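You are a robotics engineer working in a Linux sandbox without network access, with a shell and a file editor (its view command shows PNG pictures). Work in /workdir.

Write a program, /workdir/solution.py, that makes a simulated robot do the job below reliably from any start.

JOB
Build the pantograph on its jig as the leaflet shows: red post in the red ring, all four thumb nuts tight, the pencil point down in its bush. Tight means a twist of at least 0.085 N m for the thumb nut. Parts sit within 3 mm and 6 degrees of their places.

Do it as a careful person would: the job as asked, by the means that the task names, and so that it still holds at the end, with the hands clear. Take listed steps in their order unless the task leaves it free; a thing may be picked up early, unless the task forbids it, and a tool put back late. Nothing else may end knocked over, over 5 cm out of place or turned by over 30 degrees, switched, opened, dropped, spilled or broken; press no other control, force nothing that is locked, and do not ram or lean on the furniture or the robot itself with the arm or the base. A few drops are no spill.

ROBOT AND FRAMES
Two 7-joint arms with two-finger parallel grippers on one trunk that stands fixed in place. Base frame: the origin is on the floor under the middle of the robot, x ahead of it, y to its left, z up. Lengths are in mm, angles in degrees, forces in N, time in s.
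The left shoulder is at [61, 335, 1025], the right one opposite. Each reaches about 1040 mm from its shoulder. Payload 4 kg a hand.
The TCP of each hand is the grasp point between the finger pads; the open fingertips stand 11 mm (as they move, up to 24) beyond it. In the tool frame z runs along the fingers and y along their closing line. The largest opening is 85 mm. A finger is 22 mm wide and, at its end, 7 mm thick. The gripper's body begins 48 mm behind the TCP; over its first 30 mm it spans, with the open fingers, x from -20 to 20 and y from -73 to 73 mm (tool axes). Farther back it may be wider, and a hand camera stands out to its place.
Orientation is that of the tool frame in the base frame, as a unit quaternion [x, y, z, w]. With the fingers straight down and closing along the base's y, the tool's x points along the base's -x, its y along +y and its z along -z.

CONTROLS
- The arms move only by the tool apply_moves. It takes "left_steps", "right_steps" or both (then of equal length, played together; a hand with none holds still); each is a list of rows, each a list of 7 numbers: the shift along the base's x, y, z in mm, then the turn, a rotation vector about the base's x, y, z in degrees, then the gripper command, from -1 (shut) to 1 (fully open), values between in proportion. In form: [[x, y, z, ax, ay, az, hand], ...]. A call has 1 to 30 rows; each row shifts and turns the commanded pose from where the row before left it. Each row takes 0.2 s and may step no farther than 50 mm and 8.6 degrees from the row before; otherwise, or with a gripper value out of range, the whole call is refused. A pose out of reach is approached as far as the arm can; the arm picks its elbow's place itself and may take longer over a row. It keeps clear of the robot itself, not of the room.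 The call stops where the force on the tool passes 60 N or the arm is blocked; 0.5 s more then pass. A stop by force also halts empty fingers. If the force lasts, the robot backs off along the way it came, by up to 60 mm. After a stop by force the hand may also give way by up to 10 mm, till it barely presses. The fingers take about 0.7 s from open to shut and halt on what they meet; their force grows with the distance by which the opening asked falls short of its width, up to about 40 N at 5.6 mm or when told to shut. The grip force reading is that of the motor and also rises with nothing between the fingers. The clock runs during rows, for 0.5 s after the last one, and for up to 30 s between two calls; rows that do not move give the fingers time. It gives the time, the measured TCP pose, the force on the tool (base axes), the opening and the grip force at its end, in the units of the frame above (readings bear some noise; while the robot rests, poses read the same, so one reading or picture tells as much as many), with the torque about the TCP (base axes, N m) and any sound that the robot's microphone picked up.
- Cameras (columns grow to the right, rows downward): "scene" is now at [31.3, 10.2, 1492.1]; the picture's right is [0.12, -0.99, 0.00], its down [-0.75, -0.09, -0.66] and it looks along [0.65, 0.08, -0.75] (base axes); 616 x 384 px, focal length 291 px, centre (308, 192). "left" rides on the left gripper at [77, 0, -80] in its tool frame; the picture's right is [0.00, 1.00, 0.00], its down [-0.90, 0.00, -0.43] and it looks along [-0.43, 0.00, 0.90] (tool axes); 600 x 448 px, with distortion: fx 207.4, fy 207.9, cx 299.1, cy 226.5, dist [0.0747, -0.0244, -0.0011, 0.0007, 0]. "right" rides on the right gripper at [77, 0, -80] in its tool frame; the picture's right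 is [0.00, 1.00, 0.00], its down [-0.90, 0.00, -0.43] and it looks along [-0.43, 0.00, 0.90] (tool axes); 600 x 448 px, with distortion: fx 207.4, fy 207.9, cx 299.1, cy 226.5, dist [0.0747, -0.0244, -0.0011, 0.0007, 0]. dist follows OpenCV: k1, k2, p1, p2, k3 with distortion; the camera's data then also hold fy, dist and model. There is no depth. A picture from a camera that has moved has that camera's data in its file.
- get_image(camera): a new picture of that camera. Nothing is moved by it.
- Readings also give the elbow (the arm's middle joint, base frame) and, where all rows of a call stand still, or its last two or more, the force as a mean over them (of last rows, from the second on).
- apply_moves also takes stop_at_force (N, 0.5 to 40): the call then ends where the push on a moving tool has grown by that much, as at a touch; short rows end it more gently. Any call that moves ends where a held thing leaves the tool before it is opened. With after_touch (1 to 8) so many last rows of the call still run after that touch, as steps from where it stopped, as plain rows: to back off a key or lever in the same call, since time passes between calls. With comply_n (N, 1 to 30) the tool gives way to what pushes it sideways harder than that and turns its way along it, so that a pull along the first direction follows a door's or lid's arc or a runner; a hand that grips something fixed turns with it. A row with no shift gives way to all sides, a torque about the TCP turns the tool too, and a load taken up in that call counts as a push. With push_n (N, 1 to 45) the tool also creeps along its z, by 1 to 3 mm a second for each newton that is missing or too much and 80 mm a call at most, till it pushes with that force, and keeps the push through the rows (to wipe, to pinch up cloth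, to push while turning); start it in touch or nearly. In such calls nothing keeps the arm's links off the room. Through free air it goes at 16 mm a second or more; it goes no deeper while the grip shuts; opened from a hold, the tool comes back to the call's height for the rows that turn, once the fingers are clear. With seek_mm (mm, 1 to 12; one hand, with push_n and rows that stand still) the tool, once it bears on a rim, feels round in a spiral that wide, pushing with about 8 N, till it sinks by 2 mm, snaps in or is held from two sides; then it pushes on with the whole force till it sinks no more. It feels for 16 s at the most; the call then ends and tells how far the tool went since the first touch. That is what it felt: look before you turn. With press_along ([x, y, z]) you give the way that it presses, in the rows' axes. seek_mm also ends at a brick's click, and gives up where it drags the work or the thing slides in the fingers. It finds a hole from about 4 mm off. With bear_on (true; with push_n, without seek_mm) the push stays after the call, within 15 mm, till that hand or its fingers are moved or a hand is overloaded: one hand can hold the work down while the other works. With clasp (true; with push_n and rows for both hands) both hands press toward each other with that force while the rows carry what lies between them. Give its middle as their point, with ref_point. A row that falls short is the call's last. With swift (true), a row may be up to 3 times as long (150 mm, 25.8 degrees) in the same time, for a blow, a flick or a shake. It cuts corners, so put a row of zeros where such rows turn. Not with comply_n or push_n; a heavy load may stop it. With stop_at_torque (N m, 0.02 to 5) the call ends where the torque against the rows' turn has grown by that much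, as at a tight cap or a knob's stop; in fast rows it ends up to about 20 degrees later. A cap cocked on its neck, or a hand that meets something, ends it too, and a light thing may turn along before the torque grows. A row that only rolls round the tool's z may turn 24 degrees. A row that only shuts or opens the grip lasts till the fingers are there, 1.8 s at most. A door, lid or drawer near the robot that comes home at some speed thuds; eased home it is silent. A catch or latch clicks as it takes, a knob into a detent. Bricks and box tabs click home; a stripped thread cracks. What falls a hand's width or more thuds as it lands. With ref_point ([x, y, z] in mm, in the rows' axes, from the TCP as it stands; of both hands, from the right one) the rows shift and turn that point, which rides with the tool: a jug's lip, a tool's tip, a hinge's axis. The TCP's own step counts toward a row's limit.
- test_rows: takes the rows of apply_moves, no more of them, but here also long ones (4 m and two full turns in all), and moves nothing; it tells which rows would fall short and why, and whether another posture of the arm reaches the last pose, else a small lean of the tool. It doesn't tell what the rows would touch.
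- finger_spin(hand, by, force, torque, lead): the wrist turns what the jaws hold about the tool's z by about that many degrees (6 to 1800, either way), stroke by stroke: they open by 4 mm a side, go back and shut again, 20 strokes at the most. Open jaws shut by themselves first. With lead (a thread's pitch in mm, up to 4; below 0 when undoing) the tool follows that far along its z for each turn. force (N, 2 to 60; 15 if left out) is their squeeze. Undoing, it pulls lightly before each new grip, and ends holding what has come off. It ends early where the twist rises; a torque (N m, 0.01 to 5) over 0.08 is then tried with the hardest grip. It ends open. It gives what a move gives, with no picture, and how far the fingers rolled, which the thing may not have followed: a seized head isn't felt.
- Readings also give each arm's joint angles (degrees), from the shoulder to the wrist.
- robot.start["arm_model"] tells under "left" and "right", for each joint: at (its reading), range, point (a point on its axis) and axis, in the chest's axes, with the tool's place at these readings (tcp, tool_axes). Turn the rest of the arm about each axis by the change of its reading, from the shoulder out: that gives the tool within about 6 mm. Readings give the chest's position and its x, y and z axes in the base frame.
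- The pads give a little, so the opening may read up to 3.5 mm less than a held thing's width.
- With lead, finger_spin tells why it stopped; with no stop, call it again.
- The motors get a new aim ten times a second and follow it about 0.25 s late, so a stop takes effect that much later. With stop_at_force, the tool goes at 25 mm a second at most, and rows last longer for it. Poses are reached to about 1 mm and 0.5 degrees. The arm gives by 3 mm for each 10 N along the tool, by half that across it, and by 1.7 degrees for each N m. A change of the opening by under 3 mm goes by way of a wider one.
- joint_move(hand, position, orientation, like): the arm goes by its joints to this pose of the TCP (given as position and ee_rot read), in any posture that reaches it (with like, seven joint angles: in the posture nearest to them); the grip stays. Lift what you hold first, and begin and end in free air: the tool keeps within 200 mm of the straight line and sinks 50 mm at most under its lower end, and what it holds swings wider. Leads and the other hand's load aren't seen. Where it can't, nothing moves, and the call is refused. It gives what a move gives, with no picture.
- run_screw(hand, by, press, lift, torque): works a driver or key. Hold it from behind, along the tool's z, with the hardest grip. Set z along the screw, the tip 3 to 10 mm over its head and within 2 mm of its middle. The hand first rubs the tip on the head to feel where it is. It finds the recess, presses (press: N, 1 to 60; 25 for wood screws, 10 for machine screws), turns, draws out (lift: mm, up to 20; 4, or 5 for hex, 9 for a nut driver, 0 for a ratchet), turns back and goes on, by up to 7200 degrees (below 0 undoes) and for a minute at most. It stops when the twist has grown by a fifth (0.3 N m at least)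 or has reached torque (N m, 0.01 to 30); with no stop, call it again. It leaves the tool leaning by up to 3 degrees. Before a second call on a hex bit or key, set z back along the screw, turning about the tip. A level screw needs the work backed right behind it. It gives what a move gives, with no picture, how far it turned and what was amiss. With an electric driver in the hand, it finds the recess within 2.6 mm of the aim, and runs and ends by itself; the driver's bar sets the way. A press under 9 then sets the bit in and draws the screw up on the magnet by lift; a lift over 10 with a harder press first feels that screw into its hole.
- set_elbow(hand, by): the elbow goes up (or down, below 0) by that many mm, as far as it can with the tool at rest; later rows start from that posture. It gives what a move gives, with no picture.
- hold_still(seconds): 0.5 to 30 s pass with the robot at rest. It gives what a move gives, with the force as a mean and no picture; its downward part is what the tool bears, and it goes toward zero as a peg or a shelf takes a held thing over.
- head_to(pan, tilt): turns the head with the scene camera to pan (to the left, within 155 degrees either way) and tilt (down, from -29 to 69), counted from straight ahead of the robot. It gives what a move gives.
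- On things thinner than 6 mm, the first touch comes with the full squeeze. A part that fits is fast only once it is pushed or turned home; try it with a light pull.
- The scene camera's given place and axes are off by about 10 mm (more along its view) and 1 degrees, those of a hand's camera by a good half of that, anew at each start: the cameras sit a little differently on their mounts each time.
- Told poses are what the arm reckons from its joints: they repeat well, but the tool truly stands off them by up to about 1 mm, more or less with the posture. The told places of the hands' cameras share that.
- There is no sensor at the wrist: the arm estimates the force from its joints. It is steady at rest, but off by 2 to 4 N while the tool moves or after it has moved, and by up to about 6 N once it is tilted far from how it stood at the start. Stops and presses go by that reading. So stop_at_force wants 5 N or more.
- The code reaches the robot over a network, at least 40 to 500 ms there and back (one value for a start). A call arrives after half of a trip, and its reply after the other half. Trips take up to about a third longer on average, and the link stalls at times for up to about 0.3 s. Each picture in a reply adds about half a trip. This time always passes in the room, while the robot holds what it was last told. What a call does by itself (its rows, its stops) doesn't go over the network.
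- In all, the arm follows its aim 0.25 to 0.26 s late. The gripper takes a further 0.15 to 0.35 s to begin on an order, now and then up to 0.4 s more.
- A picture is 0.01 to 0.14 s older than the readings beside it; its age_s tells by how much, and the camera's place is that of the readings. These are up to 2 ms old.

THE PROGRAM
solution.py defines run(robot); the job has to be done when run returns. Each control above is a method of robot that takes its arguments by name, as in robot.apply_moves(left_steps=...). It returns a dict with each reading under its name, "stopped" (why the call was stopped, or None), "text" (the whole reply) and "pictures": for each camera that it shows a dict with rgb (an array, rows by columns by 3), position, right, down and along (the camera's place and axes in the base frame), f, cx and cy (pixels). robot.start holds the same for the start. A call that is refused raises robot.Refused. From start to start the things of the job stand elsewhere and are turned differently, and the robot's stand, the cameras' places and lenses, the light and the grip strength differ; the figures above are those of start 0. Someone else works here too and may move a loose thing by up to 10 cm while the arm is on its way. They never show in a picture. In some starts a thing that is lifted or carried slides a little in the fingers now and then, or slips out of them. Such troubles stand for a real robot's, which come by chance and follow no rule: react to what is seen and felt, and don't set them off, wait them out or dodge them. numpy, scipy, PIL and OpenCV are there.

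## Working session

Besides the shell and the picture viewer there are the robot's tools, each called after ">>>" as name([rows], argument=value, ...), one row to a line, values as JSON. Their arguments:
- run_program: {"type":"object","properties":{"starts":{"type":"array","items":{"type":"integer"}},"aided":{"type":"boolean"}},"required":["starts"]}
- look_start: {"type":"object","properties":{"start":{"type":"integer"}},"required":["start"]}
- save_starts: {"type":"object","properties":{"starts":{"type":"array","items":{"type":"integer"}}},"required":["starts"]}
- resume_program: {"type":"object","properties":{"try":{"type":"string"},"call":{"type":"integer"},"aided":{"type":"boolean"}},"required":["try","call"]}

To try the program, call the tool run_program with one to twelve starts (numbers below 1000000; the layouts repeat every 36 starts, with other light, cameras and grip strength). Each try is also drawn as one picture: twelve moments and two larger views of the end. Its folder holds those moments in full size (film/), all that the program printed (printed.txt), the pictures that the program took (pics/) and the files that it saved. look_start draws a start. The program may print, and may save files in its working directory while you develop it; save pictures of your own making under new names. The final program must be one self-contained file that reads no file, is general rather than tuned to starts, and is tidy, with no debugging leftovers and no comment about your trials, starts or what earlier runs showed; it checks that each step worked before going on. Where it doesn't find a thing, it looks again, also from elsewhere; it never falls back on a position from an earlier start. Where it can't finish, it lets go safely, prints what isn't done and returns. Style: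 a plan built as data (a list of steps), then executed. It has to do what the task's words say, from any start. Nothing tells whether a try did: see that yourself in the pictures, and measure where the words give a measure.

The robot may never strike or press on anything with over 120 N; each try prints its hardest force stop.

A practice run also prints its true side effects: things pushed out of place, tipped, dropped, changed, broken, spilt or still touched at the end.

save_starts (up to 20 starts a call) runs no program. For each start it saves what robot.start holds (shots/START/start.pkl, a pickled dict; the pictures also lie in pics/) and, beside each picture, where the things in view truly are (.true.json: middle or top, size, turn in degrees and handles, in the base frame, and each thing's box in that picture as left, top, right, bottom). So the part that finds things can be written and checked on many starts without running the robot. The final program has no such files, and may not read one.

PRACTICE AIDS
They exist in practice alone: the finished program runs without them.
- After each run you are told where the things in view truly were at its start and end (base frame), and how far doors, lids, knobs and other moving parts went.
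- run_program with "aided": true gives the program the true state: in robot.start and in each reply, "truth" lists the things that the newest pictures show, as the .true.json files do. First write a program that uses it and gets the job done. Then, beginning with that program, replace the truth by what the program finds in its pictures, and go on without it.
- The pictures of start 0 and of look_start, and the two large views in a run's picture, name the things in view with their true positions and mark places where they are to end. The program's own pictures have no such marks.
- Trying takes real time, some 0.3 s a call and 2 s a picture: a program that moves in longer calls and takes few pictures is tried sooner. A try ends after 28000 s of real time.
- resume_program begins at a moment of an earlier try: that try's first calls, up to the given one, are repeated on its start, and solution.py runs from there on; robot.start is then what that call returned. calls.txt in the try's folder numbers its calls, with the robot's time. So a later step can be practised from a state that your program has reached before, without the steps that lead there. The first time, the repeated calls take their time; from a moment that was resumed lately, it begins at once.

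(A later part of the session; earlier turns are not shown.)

```bash
cd /workdir; cat > tab2.py <<'E'
import json,glob,sys,pickle,os
for s in sorted(map(int,os.listdir('shots'))):
    seen={}
    for f in glob.glob(f'shots/{s}/pics/*.true.json'):
        for t in json.load(open(f))['things']:
            seen[(t['name'],tuple(t.get('centre',t.get('top',[]))))]=t
    o=f'{s:2d} '
    for k in sorted(seen):
        t=seen[k]
        n=t['name']
        c=t['centre']
        if 'post' in n: o+=f"{n[0]}({c[0]:.0f},{c[1]:.0f},{c[2]:.0f} y{t['yaw']:.0f} t{t['tilt']}) "
        elif n in('fittings board','plain long bar') or 'jig' in n: o+=f"{n[:3]}({c[0]:.0f},{c[1]:.0f},{c[2]:.0f} y{t['yaw']:.0f}) "
    print(o)
    names=set(k[0] for k in seen)
print(names)
E
python3 tab2.py; cat shots/*/pics/*.true.json | grep -o '"name": "[^"]*"' | sort | uniq -c
```

```text
 0 b(618,-70,758 y-61 t0) b(697,-283,758 y-75 t0) b(814,-196,758 y-178 t0) fit(685,-158,748 y-89) pla(696,370,752 y-173) r(617,-266,742 y-170 t90) 
 1 b(614,-241,758 y36 t0) b(616,-68,758 y150 t0) b(743,-263,758 y-20 t0) fit(694,-136,748 y-90) pla(704,366,752 y175) r(690,-207,742 y-20 t90) 
 2 b(571,2,758 y52 t0) b(734,-162,758 y163 t0) b(765,-195,758 y-78 t0) fit(694,-65,748 y-90) pla(697,445,752 y-179) r(545,-199,742 y80 t90) 
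 3 b(677,-78,752 y169 t48) b(686,-239,758 y175 t0) b(738,-289,758 y-128 t0) fit(686,-133,748 y-96) pla(696,388,752 y-173) r(613,-292,742 y-171 t90) 
 4 b(555,-279,758 y-3 t0) b(666,-252,758 y-7 t0) b(704,-226,758 y40 t0) fit(624,-136,748 y-90) pla(615,362,752 y-167) r(758,-260,742 y-169 t90) 
 5 b(630,-121,758 y-120 t0) b(702,-175,758 y-58 t0) b(727,-140,758 y-103 t0) fit(624,-65,748 y-90) pla(627,443,752 y160) r(644,-168,742 y23 t90) 
 6 b(621,117,758 y-54 t0) b(685,-353,742 y-86 t90) b(743,-437,758 y-3 t0) fit(694,-277,748 y-90) pla(672,242,752 y-164) r(699,-363,746 y-38 t83) 
 7 b(557,128,758 y-161 t0) b(657,-166,758 y123 t0) b(756,-199,758 y-94 t0) fit(691,-72,748 y-96) pla(698,455,752 y-169) r(557,-146,742 y124 t90) 
 8 b(678,-41,758 y-111 t0) b(747,-177,758 y132 t0) b(775,-196,758 y65 t0) fit(659,-100,748 y-90) pla(654,408,752 y160) r(612,-230,742 y160 t90) 
 9 b(568,-221,758 y25 t0) b(654,-259,758 y-58 t0) b(697,-240,758 y-137 t0) fit(694,-136,748 y-90) pla(685,373,752 y163) r(682,-70,749 y64 t57) 
10 b(569,-275,758 y171 t0) b(656,-361,758 y88 t0) b(682,-322,758 y-158 t0) fit(624,-206,748 y-90) pla(628,317,752 y-174) r(484,45,742 y-23 t90) 
11 b(571,-67,758 y124 t0) b(600,-216,758 y64 t0) b(679,-290,758 y-152 t0) fit(691,-141,748 y-91) pla(685,370,752 y178) r(736,-236,742 y-164 t90) 
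12 b(493,-80,758 y-73 t0) b(527,-290,758 y-176 t0) b(586,-302,758 y-130 t0) fit(624,-206,748 y-90) pla(623,311,752 y-165) r(706,-267,742 y74 t90) 
13 b(551,-11,758 y-131 t0) b(574,-235,758 y-59 t0) b(812,-248,758 y116 t0) fit(688,-137,748 y-95) pla(684,339,752 y-180) r(551,-205,742 y145 t90) 
14 b(559,-60,758 y-68 t0) b(565,-3,758 y-87 t0) b(649,-272,758 y-116 t0) fit(694,-136,748 y-90) pla(679,365,752 y-170) r(703,-213,742 y50 t90) 
15 b(532,-26,758 y-136 t0) b(616,-215,742 y33 t90) b(722,-254,758 y107 t0) fit(659,-100,748 y-90) pla(649,375,752 y-180) r(569,-228,742 y-2 t90) 
16 b(546,-215,758 y-91 t0) b(595,-273,758 y43 t0) b(800,-228,758 y-130 t0) fit(694,-136,748 y-90) pla(667,355,752 y-158) r(760,-228,742 y148 t90) 
17 b(508,248,758 y-4 t0) b(682,-239,758 y111 t0) b(734,-249,758 y121 t0) fit(624,-136,748 y-90) pla(623,362,752 y177) r(764,-155,742 y-64 t90) 
18 b(530,-82,758 y96 t0) b(550,-313,758 y-3 t0) b(618,-299,758 y30 t0) fit(678,-207,748 y-96) pla(649,304,752 y-180) r(686,-280,742 y-41 t90) 
19 b(574,-279,758 y102 t0) b(575,-88,758 y30 t0) b(594,-260,742 y114 t90) pla(681,384,752 y-158) r(552,-226,742 y86 t90) 
20 b(513,-131,742 y130 t90) b(523,-186,758 y82 t0) b(784,-256,758 y134 t0) fit(659,-171,748 y-90) pla(659,340,752 y-172) r(722,-285,742 y-84 t90) 
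21 b(558,-222,758 y150 t0) b(582,-337,758 y19 t0) b(805,-316,758 y-121 t0) fit(695,-206,748 y-90) pla(688,290,752 y-175) r(597,-291,742 y-113 t90) 
22 b(627,-269,758 y-170 t0) b(735,-228,758 y81 t0) b(804,-193,758 y132 t0) fit(690,-132,748 y-93) pla(691,353,752 y-171) r(567,-68,742 y-179 t90) 
23 b(561,-86,758 y35 t0) b(631,-249,758 y147 t0) b(733,-274,758 y-173 t0) fit(694,-162,748 y-108) pla(701,384,752 y-169) r(809,-264,742 y174 t90) 
24 b(592,-176,758 y108 t0) b(666,-389,758 y-162 t0) b(838,-333,758 y-3 t0) fit(730,-242,748 y-90) pla(727,266,752 y172) r(626,-347,742 y-71 t90) 
25 b(550,-103,758 y0 t0) b(621,-323,758 y88 t0) b(762,-226,758 y40 t0) fit(655,-178,748 y-86) pla(663,340,752 y-178) r(744,-272,742 y74 t90) 
26 b(556,-1,758 y129 t0) b(571,-260,758 y128 t0) b(802,-215,758 y-77 t0) fit(683,-129,748 y-96) pla(676,366,752 y-158) r(610,-227,742 y154 t90) 
27 b(728,-180,758 y-127 t0) b(776,-189,758 y-72 t0) b(807,-150,758 y49 t0) fit(683,-62,748 y-92) pla(706,452,752 y167) r(573,-167,742 y-20 t90) 
28 b(536,35,742 y-13 t90) b(631,-294,758 y-41 t0) b(749,-223,758 y-155 t0) pla(684,339,752 y-180) r(558,-239,742 y46 t90) 
29 b(560,-64,758 y-126 t0) b(795,-207,758 y82 t0) b(821,-240,758 y-19 t0) fit(689,-140,748 y-85) pla(680,379,752 y-161) r(566,-220,742 y16 t90) 
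30 b(546,-24,758 y-81 t0) b(617,-355,758 y91 t0) b(684,-319,758 y-21 t0) fit(695,-206,748 y-90) pla(698,292,752 y-171) r(555,-95,742 y48 t90) 
31 b(486,-27,758 y-48 t0) b(492,46,758 y87 t0) b(639,-226,758 y-23 t0) fit(624,-136,748 y-90) pla(631,380,752 y-161) r(546,-235,742 y-7 t90) 
32 b(729,-71,758 y-42 t0) b(734,-291,758 y-62 t0) b(830,-233,758 y-67 t0) fit(694,-136,748 y-90) pla(697,380,752 y-163) r(592,-257,742 y121 t90) 
33 b(559,16,758 y15 t0) b(568,-286,758 y111 t0) b(663,-271,758 y-103 t0) fit(690,-124,748 y-96) pla(687,364,752 y172) r(595,-187,742 y-53 t90) 
34 b(488,184,758 y-145 t0) b(494,6,758 y-3 t0) b(571,-228,758 y-123 t0) fit(624,-136,748 y-90) pla(624,364,752 y-172) r(705,-283,742 y-70 t90) 
35 b(489,-40,758 y-130 t0) b(568,-262,758 y13 t0) b(705,-245,758 y90 t0) fit(624,-136,748 y-90) pla(624,388,752 y-165) r(610,-249,742 y153 t90) 
36 b(618,-70,758 y-61 t0) b(697,-283,758 y-75 t0) b(814,-196,758 y-178 t0) fit(685,-158,748 y-89) pla(696,370,752 y-173) r(617,-266,742 y-170 t90) 
39 b(677,-78,752 y169 t48) b(686,-239,758 y175 t0) b(738,-289,758 y-128 t0) fit(686,-133,748 y-96) pla(696,388,752 y-173) r(613,-292,742 y-171 t90) 
42 b(621,117,758 y-54 t0) b(686,-352,742 y-86 t90) b(743,-437,758 y-3 t0) fit(695,-277,748 y-90) pla(672,243,752 y-163) r(699,-362,746 y-38 t83) 
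72 b(618,-70,758 y-61 t0) b(697,-283,758 y-75 t0) b(814,-196,758 y-178 t0) fit(685,-158,748 y-89) pla(696,370,752 y-173) r(617,-266,742 y-170 t90) 
{'fittings board', 'short yellow pencil', 'black post', 'short bar', 'plain long bar', 'long bar with bush', 'thumb nut', 'red tracer post'}
     81 "name": "bar rest"
    360 "name": "black post"
    114 "name": "fittings board"
     45 "name": "leaflet"
    120 "name": "long bar with bush"
    120 "name": "plain long bar"
    120 "name": "red tracer post"
    240 "name": "short bar"
    120 "name": "short yellow pencil"
    477 "name": "thumb nut"
```

```bash
cd /workdir; mkdir -p dev; cat > dev/base.py <<'E'
import numpy as np, cv2, pickle
from scipy.spatial.transform import Rotation as Rot
DOWN = Rot.from_quat([0,1,0,0])
def ori(yaw=0,pitch=0,roll=0):
    return Rot.from_euler('z',yaw,degrees=True)*Rot.from_euler('y',-pitch,degrees=True)*Rot.from_euler('x',roll,degrees=True)*DOWN
class R:
    def __init__(s,robot):
        s.r=robot; s.last=robot.start; s.grip={'left':1,'right':1}; s.n=0
    def pose(s,h): return np.array(s.last[h+'_position']),Rot.from_quat(s.last[h+'_ee_rot'])
    def go(s,h,p=None,q=None,g=None,step=40,**kw):
        p0,q0=s.pose(h)
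        p=p0 if p is None else np.array(p,float); q=q0 if q is None else q
        if g is not None: s.grip[h]=g
        rv=(q*q0.inv()).as_rotvec(degrees=True); d=p-p0
        n=int(max(1,np.ceil(np.linalg.norm(d)/step),np.ceil(np.linalg.norm(rv)/8)))
        rows=[[*map(float,d/n),*map(float,rv/n),s.grip[h]]]*n
        while rows:
            s.last=s.r.apply_moves(**{h+'_steps':rows[:30]},**kw); rows=rows[30:]
        print(h,np.round(p,1),'->',s.last[h+'_position'],s.last['stopped'],s.last[h+'_contact_force'],s.last[h+'_gripper_width'],list(s.last.get('pictures',{})))
        return s.last
    def pic(s,c,name):
        r=s.r.get_image(camera=c); p=r['pictures'][c]
        pickle.dump(p,open(name+'.pkl','wb')); cv2.imwrite(name+'.png',p['rgb'][...,::-1])
        return r
E
cat dev/base.py > solution.py; cat >> solution.py <<'E'
def run(robot):
    r=R(robot)
    print(robot.start.get('truth'))
    r.go('left',[500,400,1000])
    print(r.last['text'])
    r.go('left',[720,190,960],ori(0,40)); r.pic('left','leaf1')
    r.go('left',[760,200,960],ori(0,40)); r.pic('left','leaf2')
    r.go('left',[760,20,960],ori(0,40)); r.pic('left','leaf3')
    r.go('left',[760,20,860],ori(0,40)); r.pic('left','leaf4')
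    r.go('left',[760,200,860],ori(0,40)); x=r.pic('left','leaf5')
    print(x['text'])
    r.go('left',[680,100,860],ori(0,0)); x=r.pic('left','jig1')
    print(x.get('truth'))
    r.go('left',[640,160,800],ori(0,0)); r.pic('left','jig2')
    r.go('left',[640,40,800],ori(0,0)); r.pic('left','jig3')
    r.go('left',[680,380,830],ori(0,0)); r.pic('left','bars1')
    r.go('right',[660,-160,880],ori(0,0)); r.pic('right','fit1')
    r.go('right',[617,-266,800],ori(0,0)); r.pic('right','red1')
    r.go('right',[650,-283,820],ori(0,0)); r.pic('right','blk1')
    r.go('right',[600,-135,810],ori(0,0)); r.pic('right','nut1')
E
```

```text
(no output)
```

>>> run_program(starts=[0], aided=true)

```text
start 0: the program ran to its end; ended at 33 s after 27 calls; force stops 0; side effects: none; picture: runs/004_start0/film.png
truly, at the start (base frame, mm): black post middle [697.0, -283.0, 758.0], turned -75.0 degrees; black post middle [814.0, -196.0, 758.0], turned -178.0 degrees; black post middle [618.0, -70.0, 758.0], turned -61.0 degrees; red tracer post middle [617.0, -266.0, 742.0], turned -170.0 degrees; plain long bar middle [696.0, 370.0, 752.0], turned -173.0 degrees; short bar middle [701.0, 324.0, 752.0], turned -173.0 degrees; short bar middle [706.0, 278.0, 752.0], turned -173.0 degrees; long bar with bush middle [698.0, 416.0, 759.0], turned -173.0 degrees; short yellow pencil middle [784.0, -158.0, 782.0], turned -89.0 degrees; thumb nut middle [585.0, -135.0, 761.0], turned -89.0 degrees; thumb nut middle [635.0, -134.0, 761.0], turned -89.0 degrees; thumb nut middle [685.0, -133.0, 761.0], turned -89.0 degrees; thumb nut middle [735.0, -132.0, 761.0], turned -89.0 degrees; fittings board middle [685.0, -158.0, 748.0], turned -89.0 degrees
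truly, at the end (base frame, mm): black post middle [697.0, -283.0, 758.0], turned -75.0 degrees; black post middle [814.0, -196.0, 758.0], turned -178.0 degrees; black post middle [618.0, -70.0, 758.0], turned -61.0 degrees; red tracer post middle [617.0, -266.0, 742.0], turned -170.0 degrees; plain long bar middle [696.0, 370.0, 752.0], turned -173.0 degrees; short bar middle [701.0, 324.0, 752.0], turned -173.0 degrees; short bar middle [706.0, 278.0, 752.0], turned -173.0 degrees; long bar with bush middle [698.0, 416.0, 759.0], turned -173.0 degrees; short yellow pencil middle [784.0, -158.0, 782.0], turned -89.0 degrees; thumb nut middle [585.0, -135.0, 761.0], turned -89.0 degrees; thumb nut middle [635.0, -134.0, 761.0], turned -89.0 degrees; thumb nut middle [685.0, -133.0, 761.0], turned -89.0 degrees; thumb nut middle [735.0, -132.0, 761.0], turned -89.0 degrees; bar rest middle [698.0, 347.0, 742.0], turned -83.0 degrees; fittings board middle [685.0, -158.0, 748.0], turned -89.0 degrees; leaflet middle [919.0, 106.0, 868.0], turned -90.0 degrees
size': [14.0, 14.0, 46.0], 'yaw': -61.0, 'tilt': 0, 'foot_top_z': [735.0, 780.0]}, {'name': 'red tracer post', 'centre': [617.0, -266.0, 742.0], 'size': [14.0, 14.0, 46.0], 'yaw': -170.0, 'tilt': 90, 'foot_top_z': [735.0, 749.0]}, {'name': 'plain long bar', 'centre': [696.0, 370.0, 752.0], 'size': [220.0, 20.0, 6.0], 'yaw': -173.0, 'tilt': 0, 'foot_top_z': [749.0, 755.0]}, {'name': 'short bar', 'centre': [701.0, 324.0, 752.0], 'size': [120.0, 20.0, 6.0], 'yaw': -173.0, 'tilt': 0, 'foot_top_z': [749.0, 755.0]}, {'name': 'short bar', 'centre': [706.0, 278.0, 752.0], 'size': [120.0, 20.0, 6.0], 'yaw': -173.0, 'tilt': 0, 'foot_top_z': [749.0, 755.0]}, {'name': 'long bar with bush', 'centre': [698.0, 416.0, 759.0], 'size':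 [220.0, 20.0, 20.0], 'yaw': -173.0, 'tilt': 0, 'foot_top_z': [749.0, 769.0]}, {'name': 'short yellow pencil', 'centre': [784.0, -158.0, 782.0], 'size': [8.0, 8.0, 85.0], 'yaw': -89.0, 'tilt': 3, 'foot_top_z': [740.0, 825.0]}, {'name': 'thumb nut', 'centre': [585.0, -135.0, 761.0], 'size': [21.0, 21.0, 12.0], 'yaw': -89.0, 'tilt': 0, 'foot_top_z': [755.0, 767.0]}, {'name': 'thumb nut', 'centre': [635.0, -134.0, 761.0], 'size': [21.0, 21.0, 12.0], 'yaw': -89.0, 'tilt': 0, 'foot_top_z': [755.0, 767.0]}, {'name': 'thumb nut', 'centre': [685.0, -133.0, 761.0], 'size': [21.0, 21.0, 12.0], 'yaw': -89.0, 'tilt': 0, 'foot_top_z': [755.0, 767.0]}, {'name': 'thumb nut', 'centre': [735.0, -132.0, 761.0], 'size': [21.0, 21.0, 12.0], 'yaw': -89.0, 'tilt': 0, 'foot_top_z': [755.0, 767.0]}, {'name': 'leaflet', 'centre': [919.0, 106.0, 868.0], 'size': [420.0, 193.0, 265.0], 'yaw': -90.0, 'tilt': 0, 'foot_top_z': [735.0, 1000.0]}, {'name': 'bar rest', 'centre': [698.0, 347.0, 742.0], 'size': [170.0, 90.0, 14.0], 'yaw': -83.0, 'tilt': 0, 'foot_top_z': [735.0, 749.0]}, {'name': 'fittings board', 'centre': [685.0, -158.0, 748.0], 'size': [90.0, 240.0, 26.0], 'yaw': -89.0, 'tilt': 0, 'foot_top_z': [735.0, 761.0]}]
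left [640. 160. 800.] -> [640.3, 159.8, 800.4] None [1.6, -0.2, -1.9] 85.1 []
left [640.  40. 800.] -> [640.6, 40.4, 799.1] None [0.8, 0.5, -0.9] 85.1 []
left [680. 380. 830.] -> [679.8, 377.7, 829.6] None [1.1, 0.8, -0.7] 85.1 []
right [ 660. -160.  880.] -> [660.0, -161.0, 881.0] None [-0.1, 0.8, -0.7] 85.1 []
right [ 617. -266.  800.] -> [617.0, -265.1, 800.2] None [-0.2, 0.0, 0.0] 85.1 []
right [ 650. -283.  820.] -> [650.0, -282.4, 819.1] None [-1.2, 0.5, 0.3] 85.1 []
right [ 600. -135.  810.] -> [599.9, -136.0, 809.7] None [0.2, 0.6, -0.9] 85.1 []
```

```bash
cd /workdir; ls runs/004_start0 runs/004_start0/*/ | head -80; head -c 1500 runs/004_start0/calls.txt; grep -v "^\[{" runs/004_start0/printed.txt | cut -c1-300 | head -70
```

```text
runs/004_start0:
bars1.pkl
bars1.png
blk1.pkl
blk1.png
calls.txt
film
film.png
fit1.pkl
fit1.png
jig1.pkl
jig1.png
jig2.pkl
jig2.png
jig3.pkl
jig3.png
leaf1.pkl
leaf1.png
leaf2.pkl
leaf2.png
leaf3.pkl
leaf3.png
leaf4.pkl
leaf4.png
leaf5.pkl
leaf5.png
nut1.pkl
nut1.png
pics
printed.txt
red1.pkl
red1.png
solution.py

runs/004_start0/film/:
00_0s.png
01_6s.png
02_6s.png
03_13s.png
04_13s.png
05_19s.png
06_19s.png
07_26s.png
08_26s.png
09_33s.png
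10_33s.png
11_33s.png

runs/004_start0/pics/:
000_left.json
000_left.png
000_right.json
000_right.png
000_scene.json
000_scene.png
003_left.json
003_left.png
006_left.json
006_left.png
008_left.json
008_left.png
010_left.json
010_left.png
013_left.json
013_left.png
015_left.json
015_left.png
017_left.json
017_left.png
020_left.json
020_left.png
022_left.json
022_left.png
025_right.json
025_right.png
027_right.json
027_right.png
029_right.json
029_right.png
032_right.json
1 2.2 s apply_moves
2 4.6 s apply_moves
3 4.8 s get_image
4 6.0 s apply_moves
5 6.2 s get_image
6 8.9 s apply_moves
7 9.2 s get_image
8 10.8 s apply_moves
9 11.0 s get_image
10 12.8 s apply_moves
11 13.1 s get_image
12 15.4 s apply_moves
13 15.7 s get_image
14 17.2 s apply_moves
15 17.4 s get_image
16 18.9 s apply_moves
17 19.1 s get_image
18 22.7 s apply_moves
19 22.9 s get_image
20 25.9 s apply_moves
21 26.1 s get_image
22 27.7 s apply_moves
23 27.9 s get_image
24 29.9 s apply_moves
25 30.2 s get_image
26 32.7 s apply_moves
27 32.9 s get_image
left [ 500.  400. 1000.] -> [500.6, 399.3, 1000.0] None [1.0, -2.1, -0.2] 85.1 []
time_s: 2.2
left_position: [500.6, 399.3, 1000.0]
left_ee_rot: [0.0, 1.0, -0.002, 0.0]
left_contact_force: [1.0, -2.1, -0.2]
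left_torque: [0.29, -0.03, 0.14]
left_gripper_width: 85.1
left_gripper_force: 0.1
left_joint angles: [-33.2, 25.2, -35.6, 88.1, 14.9, 71.6, 175.4]
left_elbow: [203.0, 431.9, 1406.9]
right_position: [501.4, -320.6, 998.9]
right_ee_rot: [0.0, 1.0, 0.0, 0.0]
right_contact_force: [0.0, -0.5, -0.5]
right_torque: [-0.01, 0.02, -0.02]
right_gripper_width: 85.1
right_gripper_force: 0.0
right_joint angles: [-37.1, 33.4, -62.7, 88.8, 30.3, 76.4, 151.1]
right_elbow: [235.8, -473.9, 1379.0]
left joints allow a turn about the tool's z of: [40.0, -360.0]
chest position: [-0.1, -0.1, 1024.8]
chest axes: [[1.0, 0.0, 0.0], [0.0, 1.0, 0.0], [0.0, 0.0, 1.0]]
head pan, tilt: [6.6, 48.9]
left [720. 190. 960.] -> [719.2, 190.1, 959.9] None [2.8, 0.9, -0.7] 85.1 []
left [760. 200. 960.] -> [760.3, 200.0, 959.4] None [2.2, 1.2, 0.8] 85.1 []
left [760.  20. 960.] -> [760.3, 21.1, 961.2] None [2.0, 1.5, 0.7] 85.1 []
left [760.  20. 860.] -> [759.4, 19.7, 859.8] None [1.0, 0.9, -2.1] 85.1 []
left [760. 200. 860.] -> [759.8, 199.5, 859.7] None [-0.5, -0.1, -0.4] 85.1 []
taken
left [680. 100. 860.] -> [680.5, 100.8, 860.1] None [-0.4, 0.3, -1.3] 85.1 []
left [640. 160. 800.] -> [640.3, 159.8, 800.4] None [1.6, -0.2, -1.9] 85.1 []
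left [640.  40. 800.] -> [640.6, 40.4, 799.1] None [0.8, 0.5, -0.9] 85.1 []
left [680. 380. 830.] -> [679.8, 377.7, 829.6] None [1.1, 0.8, -0.7] 85.1 []
right [ 660. -160.  880.] -> [660.0, -161.0, 881.0] None [-0.1, 0.8, -0.7] 85.1 []
right [ 617. -266.  800.] -> [617.0, -265.1, 800.2] None [-0.2, 0.0, 0.0] 85.1 []
right [ 650. -283.  820.] -> [650.0, -282.4, 819.1] None [-1.2, 0.5, 0.3] 85.1 []
right [ 600. -135.  810.] -> [599.9, -136.0, 809.7] None [0.2, 0.6, -0.9] 85.1 []
```

```bash
cd /workdir/runs/004_start0; python3 -c "
import cv2,numpy as np
def L(n): return cv2.imread(n+'.png')[::-1,::-1]
cv2.imwrite('/workdir/m.png',np.vstack([np.hstack([L('leaf2'),L('leaf3')]),np.hstack([L('leaf5'),L('leaf4')])]))
cv2.imwrite('/workdir/m2.png',np.vstack([np.hstack([L('jig1'),L('jig2'),L('jig3')]),np.hstack([L('bars1'),L('fit1'),L('red1')])]))
"
```

```text
(no output)
```

View /workdir/m.png

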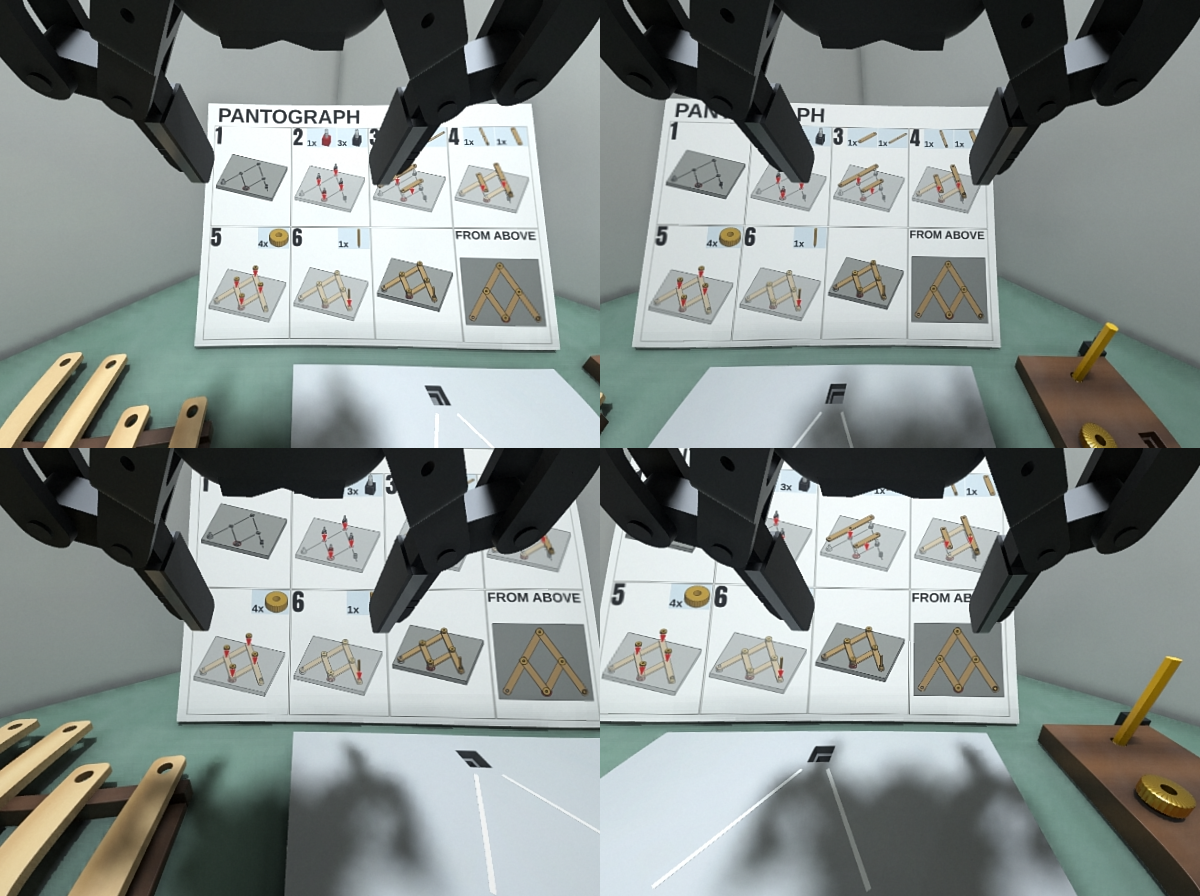

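View /workdir/m2.png

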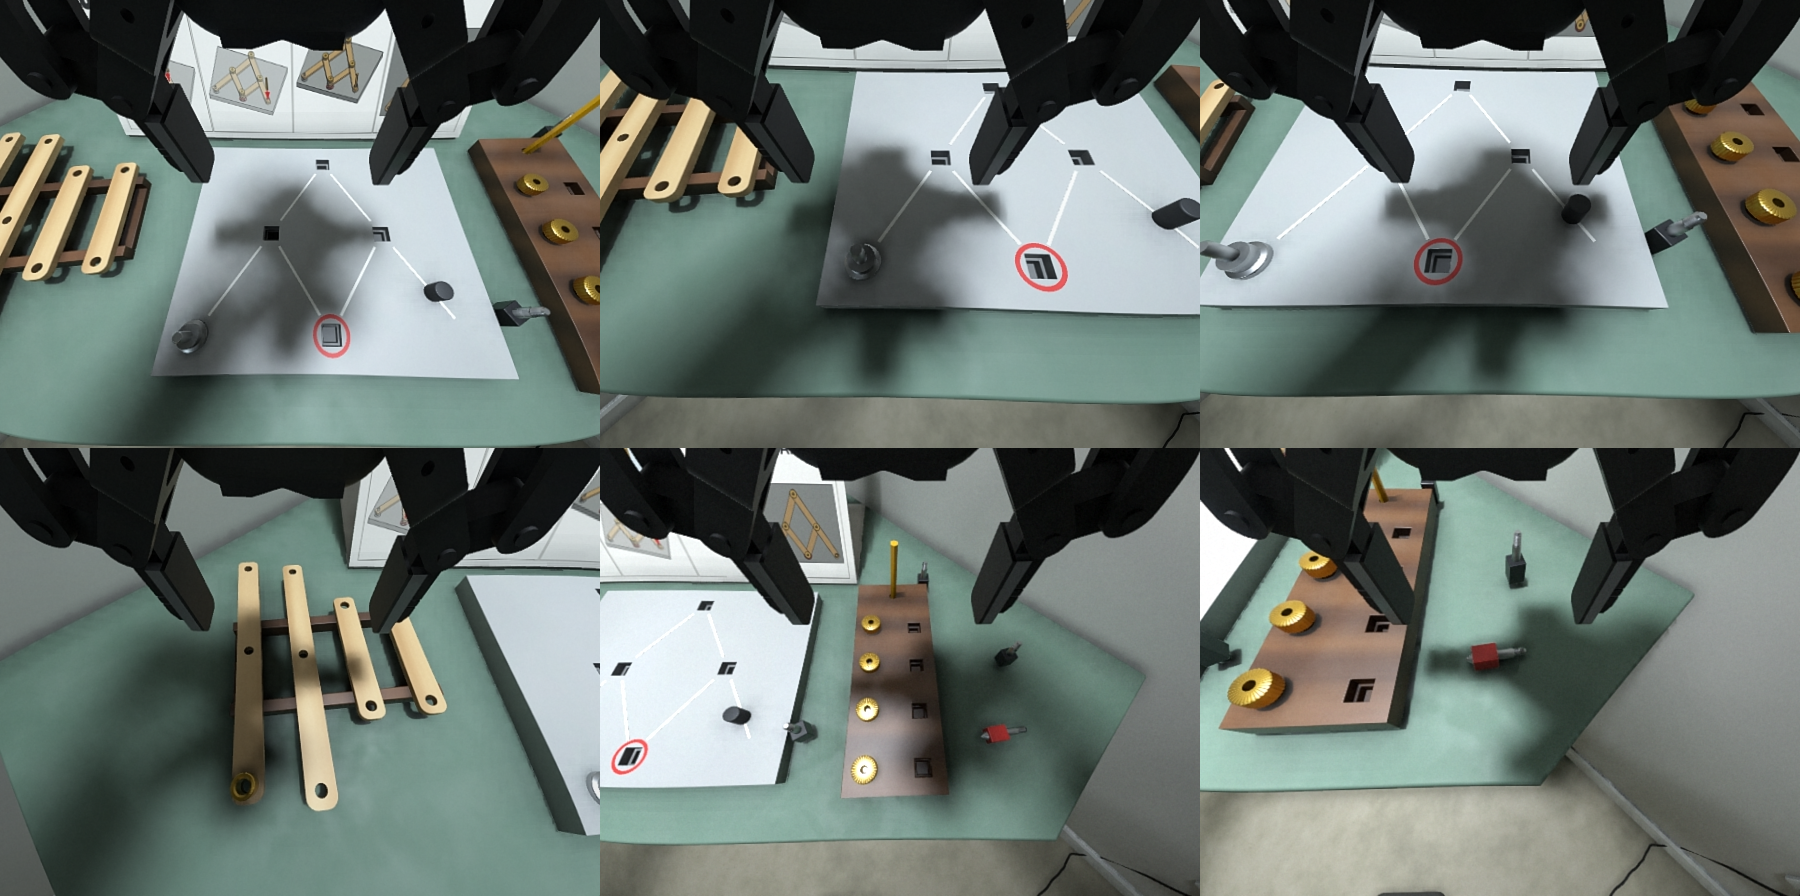

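```bash
cd /workdir; cat dev/base.py > solution.py; cat >> solution.py <<'E'
def run(robot):
    r=R(robot)
    r.go('left',[500,400,1000])
    r.go('left',[760,60,1000],ori(0,35))
    r.go('left',[850,55,990],ori(0,35)); r.pic('left','leaf1')
    r.go('left',[850,-40,990],ori(0,35)); r.pic('left','leaf2')
    r.go('left',[850,160,990],ori(0,35)); r.pic('left','leaf3')
    r.go('left',[810,160,890],ori(0,35)); r.pic('left','leaf4')
    r.go('left',[810,55,890],ori(0,35)); r.pic('left','leaf5')
    r.go('left',[810,-40,890],ori(0,35)); r.pic('left','leaf6')
    r.go('left',[680,100,880],ori(0,0))
    r.go('left',[640,105,775],ori(0,0)); r.pic('left','jig1')
    r.go('left',[720,160,775],ori(0,0)); r.pic('left','jig2')
    r.go('left',[720,160,830],ori(0,0))
    r.go('left',[600,210,830],ori(0,40))
    r.go('left',[600,210,790],ori(0,40)); r.pic('left','jig3')
    r.go('left',[600,210,850],ori(0,0))
    r.go('left',[620,390,790],ori(0,0)); r.pic('left','bars1')
    r.go('right',[640,-266,860],ori(0,0))
    r.go('right',[650,-266,765],ori(0,0)); r.pic('right','red1')
    r.go('right',[650,-283,820],ori(0,0))
    r.go('right',[690,-283,800],ori(0,40)); r.pic('right','blk1')
    r.go('right',[600,-135,830],ori(0,0))
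    r.go('right',[610,-135,785],ori(0,0)); r.pic('right','nut1')
    r.go('right',[560,-135,830],ori(0,45))
    r.go('right',[580,-135,795],ori(0,45)); r.pic('right','nut2')
E
```

```text
(no output)
```

>>> run_program(starts=[0])

```text
start 0: the program ran to its end; ended at 55 s after 38 calls; force stops 0; side effects: none; picture: runs/005_start0/film.png
truly, at the start (base frame, mm): black post middle [697.0, -283.0, 758.0], turned -75.0 degrees; black post middle [814.0, -196.0, 758.0], turned -178.0 degrees; black post middle [618.0, -70.0, 758.0], turned -61.0 degrees; red tracer post middle [617.0, -266.0, 742.0], turned -170.0 degrees; plain long bar middle [696.0, 370.0, 752.0], turned -173.0 degrees; short bar middle [701.0, 324.0, 752.0], turned -173.0 degrees; short bar middle [706.0, 278.0, 752.0], turned -173.0 degrees; long bar with bush middle [698.0, 416.0, 759.0], turned -173.0 degrees; short yellow pencil middle [784.0, -158.0, 782.0], turned -89.0 degrees; thumb nut middle [585.0, -135.0, 761.0], turned -89.0 degrees; thumb nut middle [635.0, -134.0, 761.0], turned -89.0 degrees; thumb nut middle [685.0, -133.0, 761.0], turned -89.0 degrees; thumb nut middle [735.0, -132.0, 761.0], turned -89.0 degrees; fittings board middle [685.0, -158.0, 748.0], turned -89.0 degrees
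truly, at the end (base frame, mm): black post middle [697.0, -283.0, 758.0], turned -75.0 degrees; black post middle [814.0, -196.0, 758.0], turned -178.0 degrees; black post middle [618.0, -70.0, 758.0], turned -61.0 degrees; red tracer post middle [617.0, -266.0, 742.0], turned -170.0 degrees; plain long bar middle [696.0, 370.0, 752.0], turned -173.0 degrees; short bar middle [701.0, 324.0, 752.0], turned -173.0 degrees; short bar middle [706.0, 278.0, 752.0], turned -173.0 degrees; long bar with bush middle [698.0, 416.0, 759.0], turned -173.0 degrees; short yellow pencil middle [784.0, -158.0, 782.0], turned -89.0 degrees; thumb nut middle [585.0, -135.0, 761.0], turned -89.0 degrees; thumb nut middle [635.0, -134.0, 761.0], turned -89.0 degrees; thumb nut middle [685.0, -133.0, 761.0], turned -89.0 degrees; thumb nut middle [735.0, -132.0, 761.0], turned -89.0 degrees; bar rest middle [698.0, 347.0, 742.0], turned -83.0 degrees; fittings board middle [685.0, -158.0, 748.0], turned -89.0 degrees; leaflet middle [919.0, 106.0, 868.0], turned -90.0 degrees
left [ 500.  400. 1000.] -> [500.6, 399.3, 1000.0] None [1.0, -2.1, -0.2] 85.1 []
left [ 760.   60. 1000.] -> [760.0, 60.5, 999.1] None [0.8, -0.7, -1.1] 85.1 []
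left [850.  55. 990.] -> [849.8, 56.3, 991.0] None [2.0, -0.4, -1.6] 85.1 []
left [850. -40. 990.] -> [848.6, -18.2, 989.8] None [3.2, 0.2, 0.4] 85.1 []
left [850. 160. 990.] -> [850.5, 158.8, 989.5] None [1.8, 0.1, -0.1] 85.1 []
left [810. 160. 890.] -> [809.9, 160.8, 889.5] None [3.1, -0.9, -0.9] 85.1 []
left [810.  55. 890.] -> [810.5, 55.9, 891.0] None [1.6, -0.4, -1.7] 85.1 []
left [810. -40. 890.] -> [809.3, -39.8, 890.5] None [2.7, -0.6, -0.9] 85.1 []
left [680. 100. 880.] -> [680.1, 98.5, 878.6] None [0.2, 0.7, -0.4] 85.1 []
left [640. 105. 775.] -> [638.9, 105.4, 775.3] None [0.4, -0.3, -1.8] 85.1 []
left [720. 160. 775.] -> [720.4, 158.9, 775.2] None [0.1, -0.9, -1.1] 85.1 []
left [720. 160. 830.] -> [719.9, 160.7, 830.5] None [0.7, 0.6, -1.3] 85.1 []
left [600. 210. 830.] -> [600.1, 210.2, 829.8] None [1.8, -0.8, -0.4] 85.1 []
left [600. 210. 790.] -> [600.1, 209.8, 789.8] None [1.1, 0.7, -1.5] 85.1 []
left [600. 210. 850.] -> [600.3, 211.2, 850.2] None [1.1, 0.5, -1.3] 85.1 []
left [620. 390. 790.] -> [619.6, 389.1, 789.1] None [0.5, -0.1, -0.7] 85.1 []
right [ 640. -266.  860.] -> [640.0, -265.8, 860.3] None [0.2, -0.6, -0.3] 85.1 []
right [ 650. -266.  765.] -> [650.1, -266.1, 765.4] None [-0.3, -0.2, -1.0] 85.1 []
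right [ 650. -283.  820.] -> [649.6, -282.6, 819.1] None [0.3, 1.0, -1.5] 85.1 []
right [ 690. -283.  800.] -> [690.5, -282.9, 800.5] None [-0.6, 0.0, -0.9] 85.1 []
right [ 600. -135.  830.] -> [600.3, -137.0, 830.0] None [0.7, -0.1, -0.9] 85.1 []
right [ 610. -135.  785.] -> [609.4, -133.7, 785.4] None [-0.3, -0.5, -1.7] 85.1 []
right [ 560. -135.  830.] -> [560.0, -134.7, 829.8] None [-1.0, -0.7, -1.6] 85.1 []
right [ 580. -135.  795.] -> [580.1, -135.4, 794.2] None [-1.5, 0.0, -1.3] 85.1 []
```

```bash
cd /workdir/runs/005_start0; python3 -c "
import cv2,numpy as np
def L(n): return cv2.imread(n+'.png')[::-1,::-1]
def C(n,x0,y0,x1,y1,k): return cv2.resize(L(n)[y0:y1,x0:x1],None,fx=k,fy=k,interpolation=cv2.INTER_CUBIC)
cv2.imwrite('/workdir/m.png',np.vstack([np.hstack([C('leaf1',150,100,450,330,3),C('leaf2',150,100,450,330,3)]),np.hstack([C('leaf5',150,100,450,330,3),C('leaf6',150,100,450,330,3)])]))
cv2.imwrite('/workdir/m2.png',np.vstack([np.hstack([C(n,170,100,430,360,2) for n in ('jig1','jig3','bars1')]),np.hstack([C(n,170,100,430,360,2) for n in ('red1','blk1','nut2')])]))
"
```

```text
(no output)
```

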